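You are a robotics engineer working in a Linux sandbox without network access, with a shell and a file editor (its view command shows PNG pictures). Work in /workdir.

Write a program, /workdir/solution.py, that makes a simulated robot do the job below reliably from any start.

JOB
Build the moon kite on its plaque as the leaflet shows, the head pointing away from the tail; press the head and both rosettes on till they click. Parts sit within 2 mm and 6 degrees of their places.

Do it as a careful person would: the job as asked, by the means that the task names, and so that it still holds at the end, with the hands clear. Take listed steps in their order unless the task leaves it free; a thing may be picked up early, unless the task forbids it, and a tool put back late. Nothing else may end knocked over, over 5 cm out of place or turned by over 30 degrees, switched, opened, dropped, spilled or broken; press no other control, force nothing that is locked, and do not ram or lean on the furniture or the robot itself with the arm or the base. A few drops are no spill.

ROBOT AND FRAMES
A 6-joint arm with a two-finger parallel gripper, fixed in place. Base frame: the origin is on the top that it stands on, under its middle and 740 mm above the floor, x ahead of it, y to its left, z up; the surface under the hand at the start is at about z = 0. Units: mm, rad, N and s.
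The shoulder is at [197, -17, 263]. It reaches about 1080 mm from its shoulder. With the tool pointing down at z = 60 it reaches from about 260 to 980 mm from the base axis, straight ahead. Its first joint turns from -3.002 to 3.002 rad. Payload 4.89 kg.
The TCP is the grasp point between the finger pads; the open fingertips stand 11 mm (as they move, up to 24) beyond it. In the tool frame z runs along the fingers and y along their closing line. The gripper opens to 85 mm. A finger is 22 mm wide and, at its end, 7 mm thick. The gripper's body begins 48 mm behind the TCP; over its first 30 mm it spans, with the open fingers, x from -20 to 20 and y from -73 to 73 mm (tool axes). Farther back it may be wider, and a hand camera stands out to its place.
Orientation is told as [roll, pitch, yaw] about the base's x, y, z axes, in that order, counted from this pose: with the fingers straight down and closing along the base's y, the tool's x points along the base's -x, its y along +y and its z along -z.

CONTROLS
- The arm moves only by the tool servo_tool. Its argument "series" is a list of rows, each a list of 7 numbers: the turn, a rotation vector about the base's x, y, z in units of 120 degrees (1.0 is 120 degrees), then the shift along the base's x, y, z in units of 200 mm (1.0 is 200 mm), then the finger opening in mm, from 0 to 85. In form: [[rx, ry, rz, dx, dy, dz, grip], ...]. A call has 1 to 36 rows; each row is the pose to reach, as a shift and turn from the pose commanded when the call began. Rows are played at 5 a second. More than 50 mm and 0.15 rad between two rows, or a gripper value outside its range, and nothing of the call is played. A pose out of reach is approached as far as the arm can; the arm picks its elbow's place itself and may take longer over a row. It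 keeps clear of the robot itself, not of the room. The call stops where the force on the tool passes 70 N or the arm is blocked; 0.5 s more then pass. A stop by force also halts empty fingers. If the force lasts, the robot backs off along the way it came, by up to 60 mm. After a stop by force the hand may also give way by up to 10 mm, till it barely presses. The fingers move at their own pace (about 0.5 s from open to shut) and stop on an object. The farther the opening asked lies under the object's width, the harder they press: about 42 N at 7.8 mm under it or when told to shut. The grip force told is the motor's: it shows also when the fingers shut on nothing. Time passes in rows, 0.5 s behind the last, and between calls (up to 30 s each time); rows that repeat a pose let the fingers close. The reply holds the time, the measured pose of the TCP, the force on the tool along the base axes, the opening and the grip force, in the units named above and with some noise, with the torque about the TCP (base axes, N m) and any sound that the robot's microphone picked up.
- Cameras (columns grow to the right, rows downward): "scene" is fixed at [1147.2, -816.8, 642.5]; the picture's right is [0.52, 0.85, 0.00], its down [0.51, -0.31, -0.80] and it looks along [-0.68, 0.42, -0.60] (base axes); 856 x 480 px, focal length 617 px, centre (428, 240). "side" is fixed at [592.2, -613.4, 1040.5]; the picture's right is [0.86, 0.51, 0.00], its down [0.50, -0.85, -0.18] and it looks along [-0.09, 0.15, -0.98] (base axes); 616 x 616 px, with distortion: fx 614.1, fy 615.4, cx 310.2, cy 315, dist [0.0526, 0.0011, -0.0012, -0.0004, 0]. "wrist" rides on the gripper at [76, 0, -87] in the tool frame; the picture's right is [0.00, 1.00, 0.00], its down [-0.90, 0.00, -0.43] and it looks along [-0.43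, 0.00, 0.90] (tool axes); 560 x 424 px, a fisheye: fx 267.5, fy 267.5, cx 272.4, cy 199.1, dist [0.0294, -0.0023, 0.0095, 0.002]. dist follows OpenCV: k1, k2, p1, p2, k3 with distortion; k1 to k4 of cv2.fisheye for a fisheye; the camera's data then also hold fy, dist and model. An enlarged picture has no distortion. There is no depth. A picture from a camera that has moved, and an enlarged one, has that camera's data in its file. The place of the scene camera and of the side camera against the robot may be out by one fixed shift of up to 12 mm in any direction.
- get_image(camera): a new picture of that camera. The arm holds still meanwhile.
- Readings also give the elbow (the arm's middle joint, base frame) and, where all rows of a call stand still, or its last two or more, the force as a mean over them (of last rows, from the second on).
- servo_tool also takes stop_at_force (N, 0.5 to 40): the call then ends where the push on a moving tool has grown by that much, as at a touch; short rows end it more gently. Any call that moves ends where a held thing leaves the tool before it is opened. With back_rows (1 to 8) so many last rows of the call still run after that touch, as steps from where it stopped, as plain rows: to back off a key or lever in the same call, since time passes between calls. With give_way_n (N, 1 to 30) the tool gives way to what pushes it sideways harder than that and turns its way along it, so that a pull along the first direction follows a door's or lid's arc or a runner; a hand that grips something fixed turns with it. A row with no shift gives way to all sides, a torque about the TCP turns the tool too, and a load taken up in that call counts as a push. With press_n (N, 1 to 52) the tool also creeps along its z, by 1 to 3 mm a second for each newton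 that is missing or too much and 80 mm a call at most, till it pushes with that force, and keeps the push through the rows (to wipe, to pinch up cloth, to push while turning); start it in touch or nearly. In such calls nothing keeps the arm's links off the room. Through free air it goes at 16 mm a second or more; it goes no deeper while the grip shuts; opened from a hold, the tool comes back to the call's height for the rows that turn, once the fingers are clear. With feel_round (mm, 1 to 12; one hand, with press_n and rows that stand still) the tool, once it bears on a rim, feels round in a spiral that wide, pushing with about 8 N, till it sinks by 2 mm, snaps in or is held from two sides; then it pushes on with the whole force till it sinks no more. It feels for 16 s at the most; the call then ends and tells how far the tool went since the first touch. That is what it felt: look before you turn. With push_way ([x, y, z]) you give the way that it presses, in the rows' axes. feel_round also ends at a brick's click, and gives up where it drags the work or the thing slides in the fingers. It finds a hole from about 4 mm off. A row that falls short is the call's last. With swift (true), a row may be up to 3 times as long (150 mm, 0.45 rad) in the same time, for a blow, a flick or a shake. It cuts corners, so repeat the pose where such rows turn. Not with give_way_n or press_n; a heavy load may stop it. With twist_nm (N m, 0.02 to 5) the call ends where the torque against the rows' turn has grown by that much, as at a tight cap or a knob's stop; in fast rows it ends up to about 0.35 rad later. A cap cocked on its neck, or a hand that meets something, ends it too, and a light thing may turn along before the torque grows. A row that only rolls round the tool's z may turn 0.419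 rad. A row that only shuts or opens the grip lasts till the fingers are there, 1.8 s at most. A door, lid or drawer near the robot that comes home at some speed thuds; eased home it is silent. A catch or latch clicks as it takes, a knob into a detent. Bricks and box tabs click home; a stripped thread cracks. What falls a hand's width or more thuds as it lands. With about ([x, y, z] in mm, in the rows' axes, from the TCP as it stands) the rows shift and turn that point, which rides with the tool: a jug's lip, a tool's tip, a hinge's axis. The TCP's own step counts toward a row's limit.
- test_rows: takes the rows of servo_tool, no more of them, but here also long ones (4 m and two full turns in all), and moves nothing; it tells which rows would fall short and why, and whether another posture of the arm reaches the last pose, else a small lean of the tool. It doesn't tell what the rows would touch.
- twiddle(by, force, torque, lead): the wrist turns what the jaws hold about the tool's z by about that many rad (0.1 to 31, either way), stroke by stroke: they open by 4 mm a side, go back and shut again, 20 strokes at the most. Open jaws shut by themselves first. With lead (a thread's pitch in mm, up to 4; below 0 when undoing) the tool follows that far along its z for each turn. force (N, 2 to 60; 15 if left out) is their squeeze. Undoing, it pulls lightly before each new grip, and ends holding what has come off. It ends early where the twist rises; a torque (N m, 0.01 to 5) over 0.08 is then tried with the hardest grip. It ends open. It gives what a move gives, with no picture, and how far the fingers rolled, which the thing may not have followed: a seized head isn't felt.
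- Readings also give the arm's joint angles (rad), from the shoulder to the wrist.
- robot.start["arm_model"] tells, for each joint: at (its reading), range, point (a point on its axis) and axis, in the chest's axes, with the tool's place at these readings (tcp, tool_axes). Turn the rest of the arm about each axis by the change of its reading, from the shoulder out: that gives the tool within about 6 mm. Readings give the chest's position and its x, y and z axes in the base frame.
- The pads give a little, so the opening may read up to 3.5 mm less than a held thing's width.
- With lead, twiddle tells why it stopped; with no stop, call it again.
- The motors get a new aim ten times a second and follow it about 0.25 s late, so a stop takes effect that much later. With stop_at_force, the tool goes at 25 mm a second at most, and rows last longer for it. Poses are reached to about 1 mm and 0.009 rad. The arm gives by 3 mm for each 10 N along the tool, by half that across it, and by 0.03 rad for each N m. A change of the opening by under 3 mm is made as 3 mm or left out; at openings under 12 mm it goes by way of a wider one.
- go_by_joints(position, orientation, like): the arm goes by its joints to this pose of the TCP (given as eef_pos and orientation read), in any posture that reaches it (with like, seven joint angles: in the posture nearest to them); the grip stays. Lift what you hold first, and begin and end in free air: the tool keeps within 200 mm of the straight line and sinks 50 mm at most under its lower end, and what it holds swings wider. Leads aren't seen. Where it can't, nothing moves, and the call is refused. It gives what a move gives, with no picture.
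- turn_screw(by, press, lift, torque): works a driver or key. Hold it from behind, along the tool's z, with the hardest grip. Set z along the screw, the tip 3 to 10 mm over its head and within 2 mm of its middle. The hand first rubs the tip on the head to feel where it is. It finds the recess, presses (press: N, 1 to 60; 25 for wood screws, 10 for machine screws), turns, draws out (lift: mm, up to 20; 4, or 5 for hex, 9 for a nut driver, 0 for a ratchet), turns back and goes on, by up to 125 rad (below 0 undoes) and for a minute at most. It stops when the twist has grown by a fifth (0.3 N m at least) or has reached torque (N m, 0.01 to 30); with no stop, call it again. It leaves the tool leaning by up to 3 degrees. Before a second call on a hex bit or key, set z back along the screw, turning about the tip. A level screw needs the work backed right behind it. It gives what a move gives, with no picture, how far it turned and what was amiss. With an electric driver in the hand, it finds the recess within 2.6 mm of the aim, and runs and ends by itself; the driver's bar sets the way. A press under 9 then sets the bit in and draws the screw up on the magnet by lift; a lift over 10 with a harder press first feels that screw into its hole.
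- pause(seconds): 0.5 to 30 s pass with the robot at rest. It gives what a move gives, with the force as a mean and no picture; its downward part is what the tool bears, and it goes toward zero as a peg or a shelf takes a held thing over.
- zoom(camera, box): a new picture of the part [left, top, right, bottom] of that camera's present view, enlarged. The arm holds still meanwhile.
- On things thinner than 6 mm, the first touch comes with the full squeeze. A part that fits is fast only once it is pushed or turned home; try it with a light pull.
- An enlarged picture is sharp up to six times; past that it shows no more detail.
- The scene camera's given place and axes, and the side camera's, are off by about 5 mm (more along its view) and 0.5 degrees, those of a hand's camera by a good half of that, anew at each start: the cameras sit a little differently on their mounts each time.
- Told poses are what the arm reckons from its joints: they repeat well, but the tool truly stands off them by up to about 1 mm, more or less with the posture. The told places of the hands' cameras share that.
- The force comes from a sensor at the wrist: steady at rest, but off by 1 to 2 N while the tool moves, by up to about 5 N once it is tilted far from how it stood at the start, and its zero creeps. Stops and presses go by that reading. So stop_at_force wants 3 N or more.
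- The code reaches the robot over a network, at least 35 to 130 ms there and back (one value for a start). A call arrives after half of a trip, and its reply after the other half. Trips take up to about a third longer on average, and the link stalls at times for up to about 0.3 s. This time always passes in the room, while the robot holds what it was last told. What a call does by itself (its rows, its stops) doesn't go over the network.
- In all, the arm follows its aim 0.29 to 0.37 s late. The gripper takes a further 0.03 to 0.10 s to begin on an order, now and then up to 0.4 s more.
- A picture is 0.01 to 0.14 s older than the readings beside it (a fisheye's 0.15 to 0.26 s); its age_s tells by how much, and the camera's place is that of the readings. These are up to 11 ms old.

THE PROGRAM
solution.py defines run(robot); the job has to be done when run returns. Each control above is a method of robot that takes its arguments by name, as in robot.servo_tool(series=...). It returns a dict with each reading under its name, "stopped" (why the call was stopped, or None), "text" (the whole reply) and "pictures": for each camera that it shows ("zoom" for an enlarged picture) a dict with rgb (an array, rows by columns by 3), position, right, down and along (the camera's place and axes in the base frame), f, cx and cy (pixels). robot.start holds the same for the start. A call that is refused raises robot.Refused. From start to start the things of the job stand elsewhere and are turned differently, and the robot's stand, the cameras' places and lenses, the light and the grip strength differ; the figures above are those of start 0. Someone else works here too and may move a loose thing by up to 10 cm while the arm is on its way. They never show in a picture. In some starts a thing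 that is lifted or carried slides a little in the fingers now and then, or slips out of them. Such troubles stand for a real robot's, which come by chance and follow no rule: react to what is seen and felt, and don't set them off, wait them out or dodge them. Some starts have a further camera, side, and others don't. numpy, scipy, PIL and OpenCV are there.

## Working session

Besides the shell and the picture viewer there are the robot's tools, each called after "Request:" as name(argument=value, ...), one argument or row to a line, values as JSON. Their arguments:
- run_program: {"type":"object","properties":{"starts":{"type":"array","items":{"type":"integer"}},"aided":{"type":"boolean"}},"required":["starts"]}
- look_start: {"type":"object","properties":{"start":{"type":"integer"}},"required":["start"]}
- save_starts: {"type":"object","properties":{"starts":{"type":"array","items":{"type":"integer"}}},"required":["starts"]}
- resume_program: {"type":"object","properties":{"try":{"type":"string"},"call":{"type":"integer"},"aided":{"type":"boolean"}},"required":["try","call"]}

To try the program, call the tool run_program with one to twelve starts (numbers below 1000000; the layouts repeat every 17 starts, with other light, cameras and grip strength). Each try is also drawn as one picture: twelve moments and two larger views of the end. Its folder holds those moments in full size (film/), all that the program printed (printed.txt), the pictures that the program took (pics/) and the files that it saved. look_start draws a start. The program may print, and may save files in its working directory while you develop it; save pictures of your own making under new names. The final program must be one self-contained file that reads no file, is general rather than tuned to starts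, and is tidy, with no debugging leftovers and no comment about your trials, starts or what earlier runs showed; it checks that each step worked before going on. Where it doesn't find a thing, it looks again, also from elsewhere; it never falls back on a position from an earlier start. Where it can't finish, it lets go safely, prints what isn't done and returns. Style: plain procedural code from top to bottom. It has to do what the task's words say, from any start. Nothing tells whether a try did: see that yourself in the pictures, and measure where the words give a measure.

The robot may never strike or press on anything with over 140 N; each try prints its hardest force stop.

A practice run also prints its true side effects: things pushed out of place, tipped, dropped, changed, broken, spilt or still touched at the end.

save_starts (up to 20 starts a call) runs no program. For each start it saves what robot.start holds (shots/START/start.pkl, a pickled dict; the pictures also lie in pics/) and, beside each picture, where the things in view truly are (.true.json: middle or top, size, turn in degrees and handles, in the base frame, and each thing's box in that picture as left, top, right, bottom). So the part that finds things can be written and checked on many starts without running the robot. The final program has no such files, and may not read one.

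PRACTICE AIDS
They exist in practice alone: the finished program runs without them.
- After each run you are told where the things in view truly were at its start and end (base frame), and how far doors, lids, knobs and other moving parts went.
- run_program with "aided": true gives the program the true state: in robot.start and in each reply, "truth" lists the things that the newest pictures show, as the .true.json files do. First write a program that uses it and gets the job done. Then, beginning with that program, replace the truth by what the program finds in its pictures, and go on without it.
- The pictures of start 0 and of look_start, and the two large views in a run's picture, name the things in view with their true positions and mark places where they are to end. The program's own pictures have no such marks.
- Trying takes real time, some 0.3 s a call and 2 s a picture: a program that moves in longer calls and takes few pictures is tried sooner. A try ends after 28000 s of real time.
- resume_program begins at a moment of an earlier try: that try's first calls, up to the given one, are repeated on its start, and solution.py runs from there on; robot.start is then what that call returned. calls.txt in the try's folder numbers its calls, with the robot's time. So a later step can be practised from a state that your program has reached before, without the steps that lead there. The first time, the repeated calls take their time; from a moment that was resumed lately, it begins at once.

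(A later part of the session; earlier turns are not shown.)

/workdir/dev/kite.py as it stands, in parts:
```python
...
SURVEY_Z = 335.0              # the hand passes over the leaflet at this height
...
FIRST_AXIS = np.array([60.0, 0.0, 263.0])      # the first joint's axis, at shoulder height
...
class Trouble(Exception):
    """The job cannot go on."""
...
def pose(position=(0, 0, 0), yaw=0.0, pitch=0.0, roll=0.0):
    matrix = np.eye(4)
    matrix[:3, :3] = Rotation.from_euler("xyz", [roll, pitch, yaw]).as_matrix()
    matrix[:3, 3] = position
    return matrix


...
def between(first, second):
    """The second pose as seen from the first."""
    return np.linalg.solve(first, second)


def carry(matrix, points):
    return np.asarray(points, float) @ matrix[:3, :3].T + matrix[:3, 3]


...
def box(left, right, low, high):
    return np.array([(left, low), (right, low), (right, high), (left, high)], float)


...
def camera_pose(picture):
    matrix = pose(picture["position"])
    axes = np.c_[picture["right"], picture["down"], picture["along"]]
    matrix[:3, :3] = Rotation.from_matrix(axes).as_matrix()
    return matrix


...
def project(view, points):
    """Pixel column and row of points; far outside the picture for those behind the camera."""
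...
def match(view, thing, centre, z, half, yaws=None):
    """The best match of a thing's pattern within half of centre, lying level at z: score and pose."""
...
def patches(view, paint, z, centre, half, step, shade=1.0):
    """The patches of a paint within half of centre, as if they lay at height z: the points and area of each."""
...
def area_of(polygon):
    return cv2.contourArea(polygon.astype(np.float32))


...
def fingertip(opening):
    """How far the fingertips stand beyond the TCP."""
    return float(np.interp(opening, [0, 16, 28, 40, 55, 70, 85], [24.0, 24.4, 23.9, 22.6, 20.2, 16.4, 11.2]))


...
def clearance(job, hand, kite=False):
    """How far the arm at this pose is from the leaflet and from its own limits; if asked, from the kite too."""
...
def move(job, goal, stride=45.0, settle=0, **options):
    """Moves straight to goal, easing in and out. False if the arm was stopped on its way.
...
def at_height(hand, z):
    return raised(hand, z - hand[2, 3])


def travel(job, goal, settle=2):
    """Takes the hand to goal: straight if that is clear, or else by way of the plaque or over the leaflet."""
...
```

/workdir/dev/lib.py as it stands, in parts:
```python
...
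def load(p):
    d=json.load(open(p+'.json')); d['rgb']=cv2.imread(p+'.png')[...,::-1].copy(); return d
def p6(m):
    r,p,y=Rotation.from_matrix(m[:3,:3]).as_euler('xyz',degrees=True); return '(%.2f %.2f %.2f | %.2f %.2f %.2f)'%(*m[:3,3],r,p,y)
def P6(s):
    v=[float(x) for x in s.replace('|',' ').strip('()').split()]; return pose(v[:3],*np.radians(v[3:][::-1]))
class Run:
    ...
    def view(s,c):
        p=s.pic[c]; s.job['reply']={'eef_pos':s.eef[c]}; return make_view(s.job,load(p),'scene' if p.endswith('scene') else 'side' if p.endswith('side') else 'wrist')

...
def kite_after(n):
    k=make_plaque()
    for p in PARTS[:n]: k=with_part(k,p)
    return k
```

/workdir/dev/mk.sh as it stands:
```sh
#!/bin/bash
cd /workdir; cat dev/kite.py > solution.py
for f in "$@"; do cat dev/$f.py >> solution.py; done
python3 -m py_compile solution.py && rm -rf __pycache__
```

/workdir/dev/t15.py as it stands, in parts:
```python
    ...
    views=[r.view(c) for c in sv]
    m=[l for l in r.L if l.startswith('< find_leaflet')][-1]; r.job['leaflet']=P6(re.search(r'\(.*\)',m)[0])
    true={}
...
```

```bash
cd /workdir; cat dev/debug.py dev/drop.py dev/ev.sh dev/lib.py dev/t21.py dev/sheet.py dev/zs.py; ls runs | tail -30
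```

```text
# ======== development instrumentation ========
import pickle as _pk, time as _tm, traceback as _tb
np.set_printoptions(suppress=True, precision=2, linewidth=200)
_LOG=open('log.txt','w'); _N=[0,0]
def _log(*a): print(*a,file=_LOG,flush=True)
def _p6(m): 
    r,p,y=Rotation.from_matrix(m[:3,:3]).as_euler('xyz',degrees=True); return '(%.2f %.2f %.2f | %.2f %.2f %.2f)'%(*m[:3,3],r,p,y)
_fit=fit
def fit(view,thing,guess,spread,reach=4.0):
    name=thing.get('name','plaque').split()[0]; w,s=_fit(view,thing,guess,spread,reach); _N[0]+=1
    _log('  fit#%d'%_N[0],name,_p6(w),'share %.2f'%s,'d',untwist(between(guess,w))*[1,1,1,57.3,57.3,57.3],'f%.0f'%view['f'])
    im=np.clip(view['rgb'][...,::-1]*170,0,255).astype(np.uint8).copy()
    for l in thing['edges']:
        for p in project(view,carry(w,l['points'])): cv2.circle(im,tuple(int(a*16) for a in p),10,(0,0,255),-1,cv2.LINE_AA,4)
    for p in project(view,carry(w,find_edges(view,thing,w,.4)[0])): cv2.circle(im,tuple(int(a*16) for a in p),14,(0,255,0),-1,cv2.LINE_AA,4)
    cv2.putText(im,'%d %s %.2f'%(_N[0],name,s),(5,20),0,.6,(255,255,0),2)
    cv2.imwrite('fit%03d.jpg'%_N[0],im)
    return w,s
def _trace(n,show=lambda r:r):
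    f=globals()[n]
    def g(*a,**k):
        _log('>',n,*['%s %s'%(x['name'].split()[0],tuple(int(v) for v in x['seat'][:3,3])) for x in a if isinstance(x,dict) and 'seat' in x]); t=_tm.process_time(); r=f(*a,**k)
        def sh(x): return _p6(x) if isinstance(x,np.ndarray) and x.shape==(4,4) else [sh(y) for y in x] if isinstance(x,(list,tuple)) else '..' if isinstance(x,dict) or isinstance(x,np.ndarray) and x.size>16 else round(float(x),2) if isinstance(x,float) else x
        _log('<',n,sh(r),'cpu %.1f'%(_tm.process_time()-t)); return r
    globals()[n]=g
for _n in ('find_leaflet','calibrate','sightings','examine','grasp','fetch','track_plaque','off_seat','see_in_hand','press','line_up','put_on','inspect','survey','press_home','straighten','put_right','look_down','shows_print','plan_pinch','pinch','bare_place','lay_down','locate_plaque','set_down'):
    if _n in globals(): _trace(_n)
class _Rob:
    def __init__(s,r): s._r=r; s.start=r.start; s.Refused=r.Refused
    def __getattr__(s,n):
        f=getattr(s._r,n)
        def g(**k):
            r=f(**k); _N[1]+=1
            if 'eef_pos' in r:
                extra=[l for l in r['text'].split('\n') if not l.startswith(('time_s','eef_pos','orientation','ft_force','torque','grip_','joint','elbow','chest','mean force','stopped in'))]
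                _log('  c%d'%_N[1],n,len(k.get('series',[])),{a:b for a,b in k.items() if a!='series'} or '','t%.0f'%r['time_s'],r['eef_pos'],r['orientation'],'F',r['ft_force'],'STOP '+str(r['stopped'])[:170 if 'limit' in str(r['stopped']) else 60] if r['stopped'] else '','g',r['grip_width'],r['grip_force'],' | '.join(e[:150] for e in extra))
            else: _log('  c%d'%_N[1],n,k)
            return r
        return g
_run=run
_cal=calibrate
def calibrate(job,views):
    r=_cal(job,views); _log('mount error',untwist(job['mount_error'])*[1,1,1,57.3,57.3,57.3],'plaque',_p6(job['plaque'])); return r
def run(robot):
    _run(_Rob(robot))
    _LOG.flush(); L=open('log.txt').read()
    print('n: fetch %d, put_on False %d, descents %d, survey %d, press_home %d, snaps %d, stops %d, leant %d, lost %d'%(L.count('> fetch'),L.count('< put_on False'),L.count("'stop_at_force': 8"),L.count('> survey'),L.count('> press_home'),L.count('snap'),L.count('STOP'),L.count('leant'),L.count('track_plaque False')), set(l.split('heard:')[1].split('|')[0] for l in L.split('\n') if 'heard:' in l))


# ======== experiment: drop parts on the way ========
_DROPS={'rosette':2,'head':2}; _left={}; _rng=None; _story=[]
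TRIES=12
_carry_to=carry_to
def carry_to(job, part, place):
    global _rng
    if _rng is None: _rng=np.random.default_rng(int(abs(job['plaque'][0,3])*1000))
    key=id(part); _left.setdefault(key,_DROPS.get(part['name'].split()[0],0))
    if _left[key]>0 and holding(job) and apart(held(job),place)>8:
        _left[key]-=1
        first,last=carry_route(job,part,held(job),place)[:2]
        move(job,hand_for(job,first),stride=25)
        poses=path(job['hand'],hand_for(job,last),job['hold'],25)
        k=int(_rng.integers(max(0,len(poses)-9),len(poses))); poses=(poses+[poses[-1]]*3)[:k+3]
        wide=job['reply']['grip_width']+10
        play(job,poses,[job['opening']]*k+[wide]*3); job['opening']=wide
        set_fingers(job,wide)
        at=between(job['plaque'],poses[k]@job['hold'])[:2,3]; _log('DROP',part['name'],at); return False
    return _carry_to(job,part,place)
_run2=run
def run(robot):
    try: _run2(robot)
    except Exception: print(_tb.format_exc())
    out=[]
    for l in open('log.txt'):
        if l.startswith('DROP'): out.append(' |'+l[5]+l[l.index('['):].strip().replace('  ',' '))
        elif l.startswith('> put_right'): out.append('R')
        elif l.startswith('> survey'): out.append('s')
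        elif l.startswith('< pinch'): out.append('p' if 'True' in l else 'x')
        elif l.startswith('< grasp'): out.append('g' if 'True' in l else 'X')
        elif l.startswith('< look_down None'): out.append('?')
        elif l.startswith('< put_on True'): out.append('+')
        elif 'left the tool' in l: out.append('~')
        elif 'its limit' in l or 'blocked' in l: out.append('!')
    print(''.join(out))
#!/bin/bash
# short story of a run
for d in "$@"; do echo "=== $d"; grep -E "^> fetch|^< (fetch|put_on|inspect|grasp False|examine None|line_up False|see_in_hand False|track_plaque False)|STOP|heard|^> (press_home|survey|set_down|rescue|stand_up)" $d/log.txt | cut -c1-${W:-210}; done
import sys,pickle,json,re,glob,os; sys.path.insert(0,'dev')
from kite import *
np.set_printoptions(suppress=True,precision=2,linewidth=200)
def load(p):
    d=json.load(open(p+'.json')); d['rgb']=cv2.imread(p+'.png')[...,::-1].copy(); return d
def p6(m):
    r,p,y=Rotation.from_matrix(m[:3,:3]).as_euler('xyz',degrees=True); return '(%.2f %.2f %.2f | %.2f %.2f %.2f)'%(*m[:3,3],r,p,y)
def P6(s):
    v=[float(x) for x in s.replace('|',' ').strip('()').split()]; return pose(v[:3],*np.radians(v[3:][::-1]))
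class Run:
    def __init__(s,d):
        s.d=d; s.L=open(d+'/log.txt').read().split('\n')
        m=[l for l in s.L if l.startswith('mount')][-1]; v=np.array([float(x) for x in re.search(r'\[(.*)\]',m)[1].split()])/[1,1,1,57.3,57.3,57.3]
        s.plaque=P6(m.split('plaque ')[1])
        pics=sorted(p[:-5] for p in glob.glob(d+'/pics/*.json') if not os.path.basename(p).startswith('000'))
        calls=[int(re.match(r'\s+c(\d+)',l)[1]) for l in s.L if re.match(r'\s+c\d+ (zoom|get_image)',l)]
        pics.sort(key=lambda p:int(os.path.basename(p).split('_')[0]))
        assert len(pics)==len(calls),(len(pics),len(calls))
        s.pic=dict(zip(calls,pics))
        first=[p for p in pics if p.endswith('wrist')][0]
        s.job=dict(white={'wrist':table_colour(load(first)['rgb'])},mount_error=twist(v),done=[],leaflet=None,plaque=s.plaque)
        st=pickle.load(open('shots/%d/start.pkl'%(int(d.split('start')[1])%17),'rb')); s.job['mount']=between(measured(st),camera_pose(st['pictures']['wrist']))
        s.fits=[]; c=None; ctx=''; s.eef={}; e=None
        for l in s.L:
            m=re.match(r'\s+c(\d+) (zoom|get_image)',l)
            if m: c=int(m[1]); s.eef[c]=e
            m=re.match(r'\s+c\d+ servo_tool.* t\d+ (\[.*?\])',l)
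            if m: e=eval(m[1])
            m=re.match(r'> (see_in_hand|examine|inspect)',l)
            if m: ctx=m[1]
            m=re.match(r'\s+fit#(\d+) (\w+) (\(.*?\)) share ([\d.]+)',l)
            if m: s.fits.append(dict(n=int(m[1]),name=m[2],pose=P6(m[3]),share=float(m[4]),call=c,ctx=ctx))
    def view(s,c):
        p=s.pic[c]; s.job['reply']={'eef_pos':s.eef[c]}; return make_view(s.job,load(p),'scene' if p.endswith('scene') else 'side' if p.endswith('side') else 'wrist')

PARTS=make_parts(); THINGS={p['name'].split()[0]:p for p in PARTS}; THINGS['plaque']=make_plaque()
def kite_after(n):
    k=make_plaque()
    for p in PARTS[:n]: k=with_part(k,p)
    return k
from lib import *
import time
ims=[]
for d in sorted(glob.glob('runs/012_start*'))+sorted(glob.glob('runs/014_start*'))[:5]:
    r=Run(d); i=min(k for k,l in enumerate(r.L) if l.startswith('> survey'))
    cs=[int(re.match(r'\s+c(\d+)',l)[1]) for l in r.L[i:i+14] if 'get_image' in l and 'wrist' in l][:3]
    vs=[r.view(c) for c in cs]; job=dict(r.job,survey=vs,margin=0,leaflet=find_leaflet(vs,r.plaque))
    t=time.time(); p=bare_place(job); t=time.time()-t
    g=plan_grid(r.plaque[:2,3],420,0,3)
    im=np.clip(np.max([colours_at(v,project(v,g)) for v in vs],0)[...,::-1]*170,0,255).astype(np.uint8)
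    c=(p[:2,3]-r.plaque[:2,3])/3+140; cv2.circle(im,tuple(int(a) for a in c),30,(0,0,255),1); [cv2.line(im,tuple(int(a) for a in c),tuple(int(a) for a in c+70*(way_to_lean(job,p,T)[1]@T)[:2,2]),k,2) for T,k in ((pose(pitch=STROKE[1]),(0,0,255)),(pose(roll=ROLL),(255,0,0)))]
    ims.append(im[::-1]); print(d[-3:],p[:2,3].round(),'%.1f'%t,round(clearance(job,raised(p,40))),end='; ')
ims+=[0*ims[0]]*3
cv2.imwrite('v/sheet.png',np.vstack([np.hstack(ims[i:i+5]) for i in range(0,20,5)]))
import sys,cv2,numpy as np
d=sys.argv[1]; ns=sys.argv[2:]
ims=[]
for n in ns:
    im=cv2.imread(f'{d}/fit{int(n):03d}.jpg' if n.isdigit() else f'{d}/{n}')
    k=560/max(im.shape[:2]); im=cv2.resize(im,None,fx=k,fy=k,interpolation=cv2.INTER_AREA) if abs(k-1)>1e-6 else im
    c=np.zeros((560,560,3),np.uint8); c[:im.shape[0],:im.shape[1]]=im; ims.append(c)
w=2 if len(ims)<=4 else 3
w=min(w,len(ims))
while len(ims)%w: ims.append(np.zeros((560,560,3),np.uint8))
cv2.imwrite('v/sheet.png',np.vstack([np.hstack(ims[i:i+w]) for i in range(0,len(ims),w)]))
import sys,cv2,glob,numpy as np,os
# contact sheet of zoom pictures from call a to b
d=sys.argv[1]; a,b=int(sys.argv[2]),int(sys.argv[3]); S=int(os.environ.get('S',280)); ims=[]
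for p in sorted(glob.glob(d+'/pics/*_%s.png'%os.environ.get('K','zoom')),key=lambda p:int(os.path.basename(p).split('_')[0])):
    n=int(os.path.basename(p).split('_')[0])
    if a<=n<=b:
        im=cv2.imread(p); k=S/max(im.shape[:2]); im=cv2.resize(im,None,fx=k,fy=k,interpolation=cv2.INTER_AREA)
        c=np.zeros((S,S,3),np.uint8); c[:im.shape[0],:im.shape[1]]=im[:S,:S]; cv2.putText(c,str(n),(3,18),0,.6,(255,255,0),2); ims.append(c)
w=min(len(ims),1400//S)
while len(ims)%w: ims.append(0*ims[0])
cv2.imwrite('v/sheet.png',np.vstack([np.hstack(ims[i:i+w]) for i in range(0,len(ims),w)]))
011_start19
011_start20
011_start21
011_start22
011_start23
012_start100
012_start101
012_start102
012_start103
012_start104
012_start105
012_start106
012_start107
012_start108
012_start109
012_start110
012_start111
013_start104
014_start112
014_start113
014_start114
014_start115
014_start116
014_start117
015_start113
015_start114
015_start115
015_start116
015_start117
015_start122
```

```bash
cd /workdir; grep -n -E "DROP|> put_right|< look_down|< plan_pinch|< pinch|STOP|< lay_down|< bare" runs/015_start122/log.txt | cut -c1-230 | head -70
```

```text
67:  c34 servo_tool 14 {'stop_at_force': 8} t60 [559.1, -243.6, 53.2] [0.0, -0.002, -3.131] F [0.2, 0.7, 1.9] STOP stopped in row 13: the force on the tool changed by as much  g 47.6 37.9 
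239:DROP rosette [ -7.6  -70.92]
269:DROP rosette [ -4.15 -76.47]
287:  c124 servo_tool 5 {'stop_at_force': 5} t190 [569.3, -254.7, 72.1] [0.002, 0.0, 0.525] F [0.0, 0.8, 0.9] STOP stopped in row 5: the force on the tool changed by as much a g 34.4 0.5 
301:  c132 servo_tool 5 {'stop_at_force': 5} t202 [568.6, -254.2, 70.9] [0.002, 0.0, 0.531] F [-0.9, 1.5, 0.5] STOP stopped in row 5: the force on the tool changed by as much a g 34.4 0.1 
403:DROP rosette [-7.95  8.78]
457:> put_right rosette (0, 18, 56)
459:< bare_place (360.34 -523.24 0.00 | 0.00 0.00 -72.98) cpu 0.7
465:< look_down ['..', '(606.89 -290.83 34.00 | 0.00 0.00 0.00)', '..'] cpu 0.1
467:< plan_pinch ['(605.20 -296.16 45.56 | 0.00 0.00 -108.00)', 24.13, 29.13] cpu 0.1
471:  c191 servo_tool 8 {'stop_at_force': 4} t280 [605.3, -296.4, 59.2] [0.004, -0.003, -1.887] F [0.2, 0.3, 2.0] STOP stopped in row 6: the force on the tool changed by as much a g 29.6 0.1 
476:< pinch False cpu 0.0
482:< look_down ['..', '(606.92 -289.99 34.00 | 0.00 0.00 0.00)', '..'] cpu 0.1
484:< plan_pinch ['(606.75 -290.02 61.57 | 0.00 0.00 48.00)', 23.93, 35.93] cpu 0.1
493:< pinch False cpu 0.0
499:< look_down ['..', '(607.39 -290.77 34.00 | 0.00 0.00 0.00)', '..'] cpu 0.1
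501:< plan_pinch ['(605.49 -296.65 45.56 | 0.00 0.00 -108.00)', 24.15, 29.15] cpu 0.1
506:  c214 servo_tool 8 {'stop_at_force': 4} t317 [605.7, -297.0, 59.3] [-0.004, 0.002, -1.885] F [0.0, 0.4, 2.2] STOP stopped in row 6: the force on the tool changed by as much a g 29.2 0.1 
511:< pinch False cpu 0.0
517:< look_down ['..', '(606.73 -289.89 34.00 | 0.00 0.00 0.00)', '..'] cpu 0.1
519:< plan_pinch ['(606.76 -290.24 61.58 | 0.00 0.00 -84.00)', 23.71, 35.71] cpu 0.1
527:< pinch False cpu 0.0
533:< look_down ['..', '(606.54 -290.04 34.00 | 0.00 0.00 0.00)', '..'] cpu 0.1
535:< plan_pinch ['(606.27 -290.20 61.57 | 0.00 0.00 24.00)', 23.95, 35.95] cpu 0.1
543:< pinch False cpu 0.0
549:< look_down ['..', '(607.24 -290.96 34.00 | 0.00 0.00 0.00)', '..'] cpu 0.1
551:< plan_pinch ['(607.37 -290.99 61.57 | 0.00 0.00 -42.00)', 23.99, 35.99] cpu 0.1
559:< pinch False cpu 0.0
565:< look_down ['..', '(606.54 -290.62 34.00 | 0.00 0.00 0.00)', '..'] cpu 0.1
567:< plan_pinch ['(606.53 -290.57 61.56 | 0.00 0.00 -12.00)', 24.05, 36.05] cpu 0.2
575:< pinch False cpu 0.0
577:> put_right rosette (0, 18, 56)
579:< bare_place (360.34 -523.24 0.00 | 0.00 0.00 -72.98) cpu 0.7
585:< look_down ['..', '(606.57 -290.77 34.00 | 0.00 0.00 0.00)', '..'] cpu 0.1
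587:< plan_pinch ['(605.33 -293.64 45.56 | 0.00 0.00 -114.00)', 24.16, 29.16] cpu 0.1
591:  c265 servo_tool 8 {'stop_at_force': 4} t395 [605.3, -294.0, 59.2] [0.002, 0.002, -1.986] F [0.1, 0.6, 1.6] STOP stopped in row 6: the force on the tool changed by as much a g 29.6 0.0 
596:< pinch False cpu 0.0
602:< look_down ['..', '(606.66 -289.86 34.00 | 0.00 0.00 0.00)', '..'] cpu 0.1
604:< plan_pinch ['(604.71 -295.84 45.56 | 0.00 0.00 -108.00)', 24.13, 29.13] cpu 0.1
608:  c276 servo_tool 8 {'stop_at_force': 4} t409 [605.0, -295.8, 59.5] [0.0, 0.002, -1.89] F [0.2, 0.1, 2.0] STOP stopped in row 6: the force on the tool changed by as much a g 29.2 0.0 
613:< pinch False cpu 0.0
619:< look_down ['..', '(606.84 -289.61 34.00 | 0.00 0.00 0.00)', '..'] cpu 0.1
621:< plan_pinch ['(606.64 -289.83 61.55 | 0.00 0.00 42.00)', 24.3, 36.3] cpu 0.1
630:< pinch False cpu 0.0
636:< look_down ['..', '(607.59 -290.87 34.00 | 0.00 0.00 0.00)', '..'] cpu 0.1
638:< plan_pinch ['(608.02 -293.96 61.56 | 0.00 0.00 -84.00)', 24.11, 36.11] cpu 0.1
646:< pinch False cpu 0.0
652:< look_down ['..', '(606.65 -290.15 34.00 | 0.00 0.00 0.00)', '..'] cpu 0.1
654:< plan_pinch ['(606.18 -290.28 61.56 | 0.00 0.00 18.00)', 24.13, 36.13] cpu 0.1
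662:< pinch False cpu 0.0
668:< look_down ['..', '(607.13 -290.90 34.00 | 0.00 0.00 0.00)', '..'] cpu 0.1
670:< plan_pinch ['(608.65 -293.44 61.56 | 0.00 0.00 -60.00)', 24.14, 36.14] cpu 0.2
678:< pinch False cpu 0.0
684:< look_down ['..', '(606.72 -290.29 34.00 | 0.00 0.00 0.00)', '..'] cpu 0.1
686:< plan_pinch ['(606.61 -290.25 61.56 | 0.00 0.00 -12.00)', 24.05, 36.05] cpu 0.2
694:< pinch False cpu 0.0
736:> put_right rosette (0, 18, 56)
738:< bare_place (560.34 -563.24 0.00 | 0.00 0.00 -58.63) cpu 0.8
744:< look_down ['..', '(606.66 -290.63 34.00 | 0.00 0.00 0.00)', '..'] cpu 0.1
746:< plan_pinch ['(605.44 -293.36 45.56 | 0.00 0.00 -114.00)', 24.16, 29.16] cpu 0.1
750:  c352 servo_tool 8 {'stop_at_force': 4} t529 [606.5, -293.1, 54.7] [0.003, 0.004, -1.988] F [3.2, 0.8, 0.3] STOP stopped in row 8: the force on the tool changed by as much a g 29.2 0.0 
755:< pinch False cpu 0.0
761:< look_down ['..', '(607.04 -289.71 34.00 | 0.00 0.00 0.00)', '..'] cpu 0.1
763:< plan_pinch ['(607.02 -289.62 61.57 | 0.00 0.00 42.00)', 23.99, 35.99] cpu 0.1
772:< pinch False cpu 0.0
778:< look_down ['..', '(607.90 -290.64 34.00 | 0.00 0.00 0.00)', '..'] cpu 0.1
780:< plan_pinch ['(605.61 -295.81 45.56 | 0.00 0.00 -114.00)', 24.23, 29.23] cpu 0.1
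785:  c375 servo_tool 8 {'stop_at_force': 4} t567 [606.5, -295.9, 56.3] [0.002, -0.004, -1.99] F [1.2, 0.7, 1.0] STOP stopped in row 7: the force on the tool changed by as much a g 29.2 0.0 
790:< pinch False cpu 0.0
796:< look_down ['..', '(607.39 -289.69 34.00 | 0.00 0.00 0.00)', '..'] cpu 0.1
```

```bash
cd /workdir; grep -n -E "DROP|> put_right|< look_down|< plan_pinch|< pinch|STOP|< lay_down|< bare|< examine|< grasp" runs/015_start114/log.txt | cut -c1-230 | tail -50
```

```text
773:> put_right head (0, 84, 50)
775:< bare_place (574.70 -542.85 0.00 | 0.00 0.00 -56.84) cpu 0.2
779:< look_down None cpu 0.0
801:< examine ['(608.33 -335.10 33.73 | 0.00 0.00 -97.39)', [[0, 0, 1.78, 28], 0.0]] cpu 0.3
804:  c352 servo_tool 5 {'stop_at_force': 5} t507 [608.2, -335.1, 52.4] [0.002, 0.002, 0.075] F [0.1, 0.5, 1.1] STOP stopped in row 5: the force on the tool changed by as much a g 38.1 0.1 
806:< grasp False cpu 0.0
815:< examine ['(608.43 -335.11 33.53 | 0.00 0.00 -97.38)', [[0, 0, 1.78, 28], 0.0]] cpu 0.3
818:  c360 servo_tool 5 {'stop_at_force': 5} t518 [608.4, -335.1, 52.6] [0.002, 0.002, 0.079] F [0.2, 0.5, 1.3] STOP stopped in row 5: the force on the tool changed by as much a g 38.1 0.6 
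820:< grasp False cpu 0.0
829:< examine ['(608.19 -335.20 33.57 | 0.00 0.00 -97.46)', [[0, 0, 1.57, 28], 0.0]] cpu 0.3
832:  c368 servo_tool 5 {'stop_at_force': 5} t527 [608.3, -335.3, 52.4] [0.002, 0.001, -0.134] F [0.0, 0.6, 1.4] STOP stopped in row 5: the force on the tool changed by as much a g 38.4 0.7 
834:< grasp False cpu 0.0
843:< examine ['(608.31 -335.14 33.61 | 0.00 0.00 -97.42)', [[0, 0, 1.78, 28], 0.0]] cpu 0.3
846:  c376 servo_tool 5 {'stop_at_force': 5} t538 [608.5, -335.2, 52.5] [-0.002, -0.003, 0.077] F [0.1, 0.1, 0.7] STOP stopped in row 5: the force on the tool changed by as much a g 38.4 0.1 
848:< grasp False cpu 0.0
849:> put_right head (0, 84, 50)
851:< bare_place (574.70 -542.85 0.00 | 0.00 0.00 -56.84) cpu 0.2
855:< look_down None cpu 0.0
857:> put_right head (0, 84, 50)
859:< bare_place (574.70 -542.85 0.00 | 0.00 0.00 -56.84) cpu 0.2
863:< look_down None cpu 0.0
885:< examine ['(608.25 -335.38 33.60 | 0.00 0.00 -97.41)', [[0, 0, 1.78, 28], 0.0]] cpu 0.3
888:  c396 servo_tool 5 {'stop_at_force': 5} t568 [608.5, -335.4, 52.6] [0.0, 0.005, 0.079] F [0.4, 0.4, 0.5] STOP stopped in row 5: the force on the tool changed by as much a g 38.4 0.0 
890:< grasp False cpu 0.0
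899:< examine ['(608.56 -335.14 33.48 | 0.00 0.00 -97.39)', [[0, 0, 1.78, 28], 0.0]] cpu 0.3
902:  c404 servo_tool 5 {'stop_at_force': 5} t578 [608.4, -335.2, 52.6] [0.002, -0.003, 0.073] F [0.0, 0.2, 0.8] STOP stopped in row 5: the force on the tool changed by as much a g 38.1 1.0 
904:< grasp False cpu 0.0
913:< examine ['(608.24 -335.15 33.68 | 0.00 0.00 -97.45)', [[0, 0, 1.57, 28], 0.0]] cpu 0.3
916:  c412 servo_tool 5 {'stop_at_force': 5} t587 [608.1, -335.3, 52.6] [0.002, 0.003, -0.132] F [0.5, 0.4, 1.0] STOP stopped in row 5: the force on the tool changed by as much a g 38.1 0.4 
918:< grasp False cpu 0.0
927:< examine ['(608.21 -335.30 33.62 | 0.00 0.00 -97.39)', [[0, 0, 1.78, 28], 0.0]] cpu 0.3
930:  c420 servo_tool 5 {'stop_at_force': 5} t598 [608.1, -335.5, 52.5] [0.002, 0.0, 0.077] F [0.7, 0.8, 0.9] STOP stopped in row 5: the force on the tool changed by as much a g 38.1 0.2 
932:< grasp False cpu 0.0
933:> put_right head (0, 84, 50)
935:< bare_place (514.70 -542.85 0.00 | 0.00 0.00 -60.96) cpu 0.2
941:< look_down ['..', '(613.44 -336.16 34.00 | 0.00 0.00 0.00)', '..'] cpu 0.1
943:< plan_pinch ['(610.76 -336.76 45.60 | 0.00 0.00 -30.00)', 23.11, 35.11] cpu 0.1
950:< pinch True cpu 0.0
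955:  c434 servo_tool 12 {'stop_at_force': 4} t620 [514.9, -542.8, 25.9] [-0.002, 0.0, -1.065] F [0.1, -0.1, 0.4] STOP stopped in row 12: the force on the tool changed by as much  g 27.6 36.6 
960:< lay_down (514.86 -542.82 1.80 | -0.11 0.00 -61.02) cpu 0.0
964:< look_down None cpu 0.0
966:> put_right head (0, 84, 50)
968:< bare_place (514.70 -542.85 0.00 | 0.00 0.00 -60.96) cpu 0.2
972:< look_down None cpu 0.0
993:< examine ['(513.50 -539.89 13.72 | 0.00 0.00 -128.40)', [[0, 0, 1.57, 28], 0.0]] cpu 0.3
998:< grasp True cpu 0.0
1008:DROP head [0.05 0.13]
1023:< examine ['(490.36 -352.95 52.43 | -6.08 12.81 -108.65)', [[0, 0, 1.16, 28], 0.0]] cpu 0.3
1028:< grasp True cpu 0.0
1062:  c480 servo_tool 9 {'stop_at_force': 8} t685 [576.7, -313.7, 72.0] [0.01, 0.011, -0.321] F [0.6, -0.3, 0.4] STOP stopped in row 6: the force on the tool changed by as much a g 27.6 34.1 
```

```bash
cd /workdir; sed -n 457,477p runs/015_start122/log.txt | cut -c1-200; cat > dev/t22.py <<'E'
from lib import *
r=Run('runs/015_start122')
cs=[c for c in r.pic if 180<c<192]; print(cs)
v=r.view(cs[-1]); print(p6(r.plaque))
im=np.clip(v['rgb'][...,::-1]*170,0,255).astype(np.uint8).copy()
hand=P6('(605.20 -296.16 45.56 | 0.00 0.00 -108.00)')
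for s in (-1,1):
    pts=np.c_[box(-11,11,s*14.56,s*21.56),np.zeros(4)]
    P=carry(at_height(hand,35),pts); cv2.polylines(im,[project(v,P).astype(np.int32)],True,(0,255,0),1)
k=kite_after(4)
for top,o in k['solids']:
    cv2.polylines(im,[project(v,carry(r.plaque,np.c_[o,np.full(len(o),top)])).astype(np.int32)],True,(255,255,0),1)
cv2.imwrite('v/sheet.png',im)
print(between(r.plaque,hand)[:3,3])
E
cd /workdir && python3 dev/t22.py
```

```text
> put_right rosette (0, 18, 56)
> bare_place
< bare_place (360.34 -523.24 0.00 | 0.00 0.00 -72.98) cpu 0.7
> look_down rosette (0, 18, 56)
  c185 servo_tool 6  t272 [669.9, -329.6, 129.4] [-0.002, 0.0, -0.52] F [-0.6, 0.7, 0.8]  g 84.8 0.1 
  c186 get_image {'camera': 'wrist'}
  c187 servo_tool 3  t273 [672.6, -329.8, 129.6] [-0.002, 0.0, -0.52] F [-1.0, 0.8, 0.9]  g 84.8 0.0 
  c188 zoom {'camera': 'wrist', 'box': [222, 33, 332, 132]}
< look_down ['..', '(606.89 -290.83 34.00 | 0.00 0.00 0.00)', '..'] cpu 0.1
> plan_pinch
< plan_pinch ['(605.20 -296.16 45.56 | 0.00 0.00 -108.00)', 24.13, 29.13] cpu 0.1
> pinch
  c189 servo_tool 15  t277 [605.2, -296.3, 105.1] [0.004, -0.003, -1.888] F [0.0, 0.4, 0.1]  g 29.6 0.0 
  c190 servo_tool 3  t278 [604.7, -296.1, 70.2] [0.004, -0.003, -1.887] F [0.0, 0.2, 1.4]  g 29.6 0.0 
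  c191 servo_tool 8 {'stop_at_force': 4} t280 [605.3, -296.4, 59.2] [0.004, -0.003, -1.887] F [0.2, 0.3, 2.0] STOP stopped in row 6: the force on the tool changed by as much a g 29.6 0.1 
  c192 servo_tool 1  t281 [605.3, -296.4, 61.2] [0.004, -0.003, -1.887] F [0.3, 0.5, 0.2]  g 29.6 0.1 
  c193 servo_tool 6  t283 [605.4, -296.4, 61.1] [0.004, -0.003, -1.887] F [0.1, 0.5, 0.6]  g 9.2 0.1 
  c194 servo_tool 3  t285 [605.3, -296.4, 61.1] [0.004, -0.003, -1.887] F [0.3, 0.2, 0.6]  g 29.2 0.0 
  c195 servo_tool 5  t286 [605.3, -296.4, 107.4] [0.004, -0.003, -1.887] F [-0.6, 0.6, 0.7]  g 29.2 0.1 
< pinch False cpu 0.0
> look_down rosette (0, 18, 56)
[181, 183, 184, 186, 188]
(559.83 -322.49 0.00 | 0.00 0.00 -178.88)
[-45.88 -25.44  45.56]
```

View /workdir/v/sheet.png

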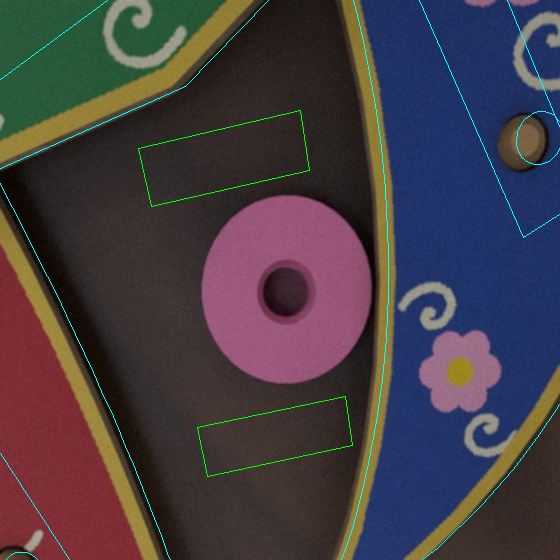

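```bash
cd /workdir; ls runs/015_start122 | grep -v fit | head; cat runs/015_start122/printed.txt | head; cat > dev/t23.py <<'E'
from lib import *
r=Run('runs/015_start122')
v=r.view(188)
for z in (32,34,36,38):
    pts,a=max(patches(v,'pink',z,np.array([606.9,-290.8]),25,0.2,0.6),key=lambda e:e[1]); print(z,np.ptp(pts,axis=0),pts.mean(0))
E
python3 dev/t23.py; grep -n -E "> put_right|< look_down|< plan_pinch|< pinch|STOP" runs/015_start116/log.txt | cut -c1-200 | sed -n 1,40p
```

```text
calls.txt
film
film.png
log.txt
pics
printed.txt
solution.py
Stopped: no bare place was found on the table. Not on the kite: rosette, bow, head
n: fetch 8, put_on False 3, descents 4, survey 6, press_home 0, snaps 1, stops 10, leant 0, lost 0 {' snap'}
sg+g+g+g |r[ -7.6 -70.92]g |r[ -4.15 -76.47]Xg+g |r[-7.95 8.78]sRxxxxxxxRxxxxxxxsRxxxxxxxRxxxxxxxsRxxxxxxxRxxxxxxxsRxxxxxxxsR
32 [24.6 24.4  0. ] [ 606.25 -291.06   32.  ]
34 [24.6 24.2  0. ] [ 606.24 -291.1    34.  ]
36 [24.2 23.8  0. ] [ 606.2  -291.13   36.  ]
38 [23.8 23.6  0. ] [ 606.17 -291.17   38.  ]
102:  c46 servo_tool 4  t65 [280.6, -416.1, 81.7] [0.002, 0.002, -0.035] F [0.0, 0.0, -0.9] STOP stopped in row 4: the held thing left the tool; the commande g 43.7 0.0 
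402:> put_right rosette (0, 18, 56)
410:< look_down ['..', '(590.55 -422.12 50.00 | 0.00 0.00 0.00)', '..'] cpu 0.1
412:< plan_pinch ['(594.24 -427.25 61.59 | 0.00 0.00 -54.00)', 23.36, 35.36] cpu 0.1
419:< pinch True cpu 0.0
424:  c168 servo_tool 12 {'stop_at_force': 4} t235 [420.2, -557.8, 25.6] [0.0, 0.0, -1.205] F [0.1, 0.1, 0.5] STOP stopped in row 12: the force on the tool changed by as much  g 23.3 42.8 
435:< look_down ['..', '(418.28 -552.55 14.00 | 0.00 0.00 0.00)', '..'] cpu 0.1
439:< plan_pinch ['(414.75 -541.54 27.35 | -0.00 -30.00 -72.00)', 23.68, 35.68] cpu 0.1
447:< pinch True cpu 0.0
452:  c186 servo_tool 12 {'stop_at_force': 4} t265 [401.5, -564.4, 25.3] [0.005, 0.956, -2.763] F [-0.4, -1.9, 2.5] STOP stopped in row 10: the force on the tool changed by as much  g 22.3 43.3 
463:< look_down ['..', '(415.85 -559.26 14.00 | 0.00 0.00 0.00)', '..'] cpu 0.1
469:< plan_pinch ['(416.22 -559.92 38.37 | 0.00 0.00 -66.00)', 14.65, 26.65] cpu 0.0
476:< pinch True cpu 0.0
481:  c205 servo_tool 12 {'stop_at_force': 4} t299 [404.4, -563.8, 30.8] [0.791, 0.0, -1.201] F [-0.1, -1.2, 2.3] STOP stopped in row 10: the force on the tool changed by as much  g 13.7 44.8 
492:< look_down ['..', '(410.88 -560.74 14.00 | 0.00 0.00 0.00)', '..'] cpu 0.1
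583:> put_right rosette (0, 18, 56)
591:< look_down ['..', '(495.16 -350.17 34.00 | 0.00 0.00 0.00)', '..'] cpu 0.1
593:< plan_pinch ['(495.09 -350.24 45.57 | 0.00 0.00 -102.00)', 23.91, 35.91] cpu 0.2
597:  c252 servo_tool 8 {'stop_at_force': 4} t361 [495.0, -350.4, 58.8] [0.003, 0.003, -1.779] F [0.0, -0.1, 1.1] STOP stopped in row 6: the force on the tool changed by as much a g 36.5 0.0 
602:< pinch False cpu 0.0
608:< look_down ['..', '(495.51 -350.49 34.00 | 0.00 0.00 0.00)', '..'] cpu 0.1
610:< plan_pinch ['(494.79 -353.61 45.57 | 0.00 0.00 -102.00)', 23.86, 35.86] cpu 0.1
614:  c263 servo_tool 8 {'stop_at_force': 4} t376 [495.3, -353.5, 58.9] [-0.002, -0.004, -1.778] F [0.1, 0.6, 0.7] STOP stopped in row 6: the force on the tool changed by as much a g 36.0 0.1 
619:< pinch False cpu 0.0
625:< look_down ['..', '(495.07 -350.39 34.00 | 0.00 0.00 0.00)', '..'] cpu 0.1
627:< plan_pinch ['(491.46 -355.36 61.57 | 0.00 0.00 -126.00)', 23.93, 35.93] cpu 0.1
635:< pinch False cpu 0.0
641:< look_down ['..', '(495.07 -350.69 34.00 | 0.00 0.00 0.00)', '..'] cpu 0.1
643:< plan_pinch ['(494.89 -350.47 61.57 | 0.00 0.00 -60.00)', 23.88, 35.88] cpu 0.1
651:< pinch False cpu 0.0
657:< look_down ['..', '(495.26 -350.44 34.00 | 0.00 0.00 0.00)', '..'] cpu 0.1
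659:< plan_pinch ['(492.83 -351.89 61.58 | 0.00 0.00 30.00)', 23.62, 35.62] cpu 0.1
667:< pinch False cpu 0.0
673:< look_down ['..', '(495.06 -350.11 34.00 | 0.00 0.00 0.00)', '..'] cpu 0.1
675:< plan_pinch ['(494.98 -350.07 61.56 | 0.00 0.00 -36.00)', 24.09, 36.09] cpu 0.2
683:< pinch False cpu 0.0
689:< look_down ['..', '(495.31 -350.36 34.00 | 0.00 0.00 0.00)', '..'] cpu 0.1
691:< plan_pinch ['(495.20 -350.41 61.57 | 0.00 0.00 6.00)', 24.04, 36.04] cpu 0.2
699:< pinch False cpu 0.0
701:> put_right rosette (0, 18, 56)
```

```bash
cd /workdir; cat > dev/t22.py <<'E'
from lib import *
r=Run('runs/015_start116')
cs=[c for c in r.pic if 240<c<252]; print(cs)
v=r.view(cs[-1]); print(p6(r.plaque))
im=np.clip(v['rgb'][...,::-1]*170,0,255).astype(np.uint8).copy()
for hs,col in (('(495.09 -350.24 45.57 | 0.00 0.00 -102.00)',(0,255,0)),('(494.79 -353.61 45.57 | 0.00 0.00 -102.00)',(0,0,255))):
  hand=P6(hs)
  for s in (-1,1):
    pts=np.c_[box(-11,11,s*18,s*25),np.zeros(4)]
    P=carry(at_height(hand,35),pts); cv2.polylines(im,[project(v,P).astype(np.int32)],True,col,1)
k=kite_after(4)
for top,o in k['solids']:
    cv2.polylines(im,[project(v,carry(r.plaque,np.c_[o,np.full(len(o),top)])).astype(np.int32)],True,(255,255,0),1)
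cv2.imwrite('v/sheet.png',im)
print(between(r.plaque,hand)[:3,3])
E
cd /workdir && python3 dev/t22.py
```

```text
[241, 242, 244, 245, 247, 249]
(539.97 -337.33 0.00 | 0.00 0.00 -2.17)
[-44.53 -17.98  45.57]
```

View /workdir/v/sheet.png

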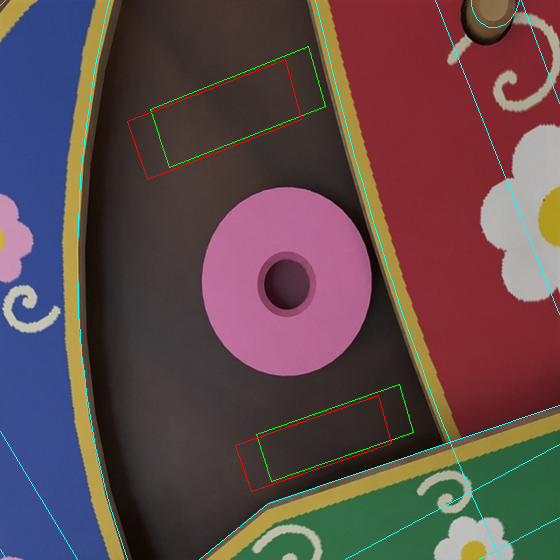

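```bash
cd /workdir; cat > dev/exp2.py <<'E'

def do_step(job, part):
    P=job['plaque']; job['opening']=36.0
    def probe(frame,top,floor):
        hand=P@frame@pose((0,0,fingertip(36)))
        move(job,at_height(hand,top+fingertip(36)+22),settle=2)
        move(job,at_height(hand,top+fingertip(36)+4),settle=2)
        ok=move(job,at_height(hand,floor+fingertip(36)+1),stride=3,stop_at_force=4)
        z=job['reply']['eef_pos'][2]-fingertip(36); f=job['reply']['ft_force']
        move(job,at_height(hand,top+fingertip(36)+22))
        return ok,round(top-z,1),f
    travel(job,P@pose((-40,-25,100),np.pi/2))
    for d in (5,7,8,9,10,12,14,16,19):
        print('spine back',d,probe(pose((-5-18-d,-25,0),np.pi/2),30,20))
    travel(job,P@pose((-40,-25,100),0))
    for d in (10,11,12,13,15):
        print('spine side',d,probe(pose((-5-d,-25,0),0),30,20))
    travel(job,P@pose((0,-150,100),0))
    for d in (7,10,13,16,19,22):
        print('board back',d,probe(pose((0,-125-18-d,0),0),20,0))
    v=job['robot'].zoom(camera='scene',box=[int(a) for a in np.r_[project(dict(job['robot'].start['pictures']['scene'],pose=camera_pose(job['robot'].start['pictures']['scene'])),job['hand'][:3,3])-45,project(dict(job['robot'].start['pictures']['scene'],pose=camera_pose(job['robot'].start['pictures']['scene'])),job['hand'][:3,3])+45]])
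    raise Trouble('done')
E
dev/mk.sh debug exp2
```

```text
(no output)
```

Request:
run_program(
  starts=[116],
)

```text
start 116: the program ran to its end; ended at 147 s after 103 calls; force stops 0; side effects: none; picture: runs/016_start116/film.png
truly, at the start (base frame, mm): kite plaque middle [539.0, -337.0, 26.0], turned -2.0 degrees; crescent tail middle [281.0, -312.0, 21.0], turned 7.0 degrees; kite wing middle [280.0, -416.0, 21.0], turned -2.0 degrees; humming bow middle [790.0, -437.0, 21.0], turned 2.0 degrees; waist piece middle [791.0, -360.0, 21.0], turned 92.0 degrees; rosette middle [736.0, -308.0, 7.0], turned 87.0 degrees; rosette middle [727.0, -225.0, 7.0], turned -167.0 degrees; kite head middle [777.0, -235.0, 7.0], turned -10.0 degrees
truly, at the end (base frame, mm): kite plaque middle [539.0, -337.0, 26.0], turned -2.0 degrees; crescent tail middle [281.0, -312.0, 21.0], turned 7.0 degrees; kite wing middle [280.0, -416.0, 21.0], turned -2.0 degrees; humming bow middle [790.0, -437.0, 21.0], turned 2.0 degrees; waist piece middle [791.0, -360.0, 21.0], turned 92.0 degrees; rosette middle [736.0, -308.0, 7.0], turned 87.0 degrees; rosette middle [727.0, -225.0, 7.0], turned -167.0 degrees; kite head middle [777.0, -235.0, 7.0], turned -10.0 degrees; leaflet middle [494.0, -62.0, 133.0], turned -7.0 degrees
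spine back 5 (False, 0.0, [0.6, -0.2, 0.1])
spine back 7 (False, 0.8, [0.1, 0.1, 0.2])
spine back 8 (False, 6.0, [0.0, 0.4, 1.2])
spine back 9 (False, 5.9, [0.6, -0.7, 0.7])
spine back 10 (False, 6.2, [0.1, -0.1, 1.2])
spine back 12 (False, 8.1, [-0.3, 0.4, 0.7])
spine back 14 (True, 8.9, [0.2, -0.1, 0.3])
spine back 16 (True, 9.1, [0.1, -0.2, 0.2])
spine back 19 (True, 9.0, [0.1, 0.0, 0.4])
spine side 10 (False, 0.4, [-0.2, -0.2, 0.4])
spine side 11 (False, 0.3, [0.2, 0.4, 0.2])
spine side 12 (True, 8.7, [0.4, 0.0, -0.2])
spine side 13 (True, 9.1, [0.2, -0.2, 0.5])
spine side 15 (True, 8.9, [0.4, 0.0, 0.0])
board back 7 (False, 5.9, [0.1, 0.5, 0.6])
board back 10 (False, 6.3, [0.2, 0.2, 0.8])
board back 13 (True, 19.3, [0.3, 0.0, 0.3])
board back 16 (True, 19.0, [0.7, -0.5, 0.5])
board back 19 (True, 19.1, [0.3, -0.2, 0.0])
board back 22 (True, 18.9, [0.6, -0.3, 0.1])
Stopped: done. Not on the kite: tail, wing, waist piece, rosette, rosette, bow, head
n: fetch 0, put_on False 0, descents 0, survey 1, press_home 0, snaps 0, stops 10, leant 0, lost 0 set()
```

```bash
cd /workdir
cat > dev/t24.py <<'E'
from lib import *
for d in sorted(glob.glob('runs/012_start*'))+sorted(glob.glob('runs/014_start*'))[:5]:
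    r=Run(d); n=int(d.split('start')[1])
    lf=P6([l for l in r.L if l.startswith('< find_leaflet')][-1][15:].split(' cpu')[0])
    st=pickle.load(open('shots/%d/start.pkl'%(n%17),'rb'))
    job=dict(r.job,margin=0,leaflet=lf)
    row=[]
    for t in np.arange(-1.8,1.0,0.2):
        h=pose((*(FIRST_AXIS[:2]+560*np.array([np.cos(t),np.sin(t)])),SURVEY_Z),t); row.append('%4d'%min(99,clearance(job,h)))
    az=lambda p:np.arctan2(p[1],p[0]-60)
    print('%2d'%(n%17),'start az %.2f'%az(st['eef_pos']),'plaque az %.2f'%az(r.plaque[:2,3]),''.join(row))
print(' '*33,''.join('%4d'%round(t*10) for t in np.arange(-1.8,1.0,0.2)))
r=Run('runs/015_start114')
for i,l in enumerate(r.L):
    if l.startswith('< look_down None'):
        c=int(re.match(r'\s+c(\d+)',r.L[i-1])[1]); v=r.view(c); mid=v['pose'][:3,3]
        print(r.L[i-1][:50],mid,[(p.mean(0).round(),round(a/area_of(THINGS['head']['outline']),2)) for p,a in patches(v,'orange',34,mid,130,0.7,0.6)])
E
python3 dev/t24.py
```

```text
15 start az -1.29 plaque az -0.57   43  15  17  13  11  23  59  93  99  47  68  99  99  99
16 start az 0.08 plaque az -0.42   99  99  85  86  85  84  94  99  99  65  49  99  99  99
 0 start az -1.48 plaque az -0.64   97  85  89  88  86  97  99  99  80  42  91  99  99  99
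 1 start az -1.12 plaque az -0.40   99  99  99  99  99  99  99  99  99  85  42  83  99  99
 2 start az -1.32 plaque az -0.66   99  99  99  99  99  99  99  99  80  42  93  99  99  99
 3 start az 0.21 plaque az -0.57  -14 -14 -15 -13  24  51  78  99  70  46  99  99  99  99
 4 start az -0.79 plaque az -0.67   94  85  89  87  86  99  99  99  69  46  99  99  99  99
 5 start az -0.71 plaque az -0.63   90  59  40  41  40  40  53  83  99  55  56  99  99  99
 6 start az -1.37 plaque az -0.65   99  99  99  99  99  99  99  99  78  43  95  99  99  99
 7 start az -1.13 plaque az -0.52   99  99  99  99  99  99  99  99  99  53  59  99  99  99
 8 start az -0.06 plaque az -0.52   66  32   6   9   7   7  28  66  96  53  60  99  99  99
 9 start az 0.05 plaque az -0.49   99  86  64  60  61  59  66  88  99  73  44  98  99  99
10 start az -0.54 plaque az -0.55   64  40  41  40  37  44  73  99  96  43  76  99  99  99
11 start az 0.08 plaque az -0.60   -7  -6  -9 -12  22  54  82  99  99  45  72  99  99  99
12 start az -0.67 plaque az -0.64   49  24  26  24  21  32  66  99  88  42  83  99  99  99
13 start az -0.37 plaque az -0.61   43  18  21  18  15  29  64  98  99  44  73  99  99  99
14 start az -0.28 plaque az -0.61   34  18  22  20  19  42  79  99  64  50  99  99  99  99
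                                   -18 -16 -14 -12 -10  -8  -6  -4  -2   0   2   4   6   8
  c335 get_image {'camera': 'wrist'} [ 616.9  -330.95  216.68] [(array([ 574., -372.,   34.]), np.float64(0.05)), (array([ 622., -338.,   34.]), np.float64(0.31)), (array([ 604., -334.,   34.]), np.float64(0.18)), (array([ 562., -259.,   34.]), np.float64(0.05))]
  c337 get_image {'camera': 'wrist'} [ 580.37 -313.29  217.16] [(array([ 574., -372.,   34.]), np.float64(0.05)), (array([ 623., -338.,   34.]), np.float64(0.29)), (array([ 604., -334.,   34.]), np.float64(0.17)), (array([ 526., -259.,   34.]), np.float64(0.07)), (array([ 562., -259.,   34.]), np.float64(0.06))]
  c379 get_image {'camera': 'wrist'} [ 618.25 -331.17  217.2 ] [(array([ 574., -372.,   34.]), np.float64(0.05)), (array([ 623., -338.,   34.]), np.float64(0.3)), (array([ 604., -334.,   34.]), np.float64(0.17)), (array([ 562., -259.,   34.]), np.float64(0.06))]
  c381 get_image {'camera': 'wrist'} [ 580.6  -313.87  216.85] [(array([ 574., -372.,   34.]), np.float64(0.05)), (array([ 604., -334.,   34.]), np.float64(0.17)), (array([ 622., -338.,   34.]), np.float64(0.3)), (array([ 526., -260.,   34.]), np.float64(0.07)), (array([ 562., -259.,   34.]), np.float64(0.06))]
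  c440 get_image {'camera': 'wrist'} [ 516.22 -544.51  216.93] [(array([ 522., -549.,   34.]), np.float64(0.25)), (array([ 510., -538.,   34.]), np.float64(0.14))]
  c442 get_image {'camera': 'wrist'} [ 579.48 -315.62  216.52] [(array([ 573., -373.,   34.]), np.float64(0.05)), (array([ 538., -295.,   34.]), np.float64(0.03))]
```

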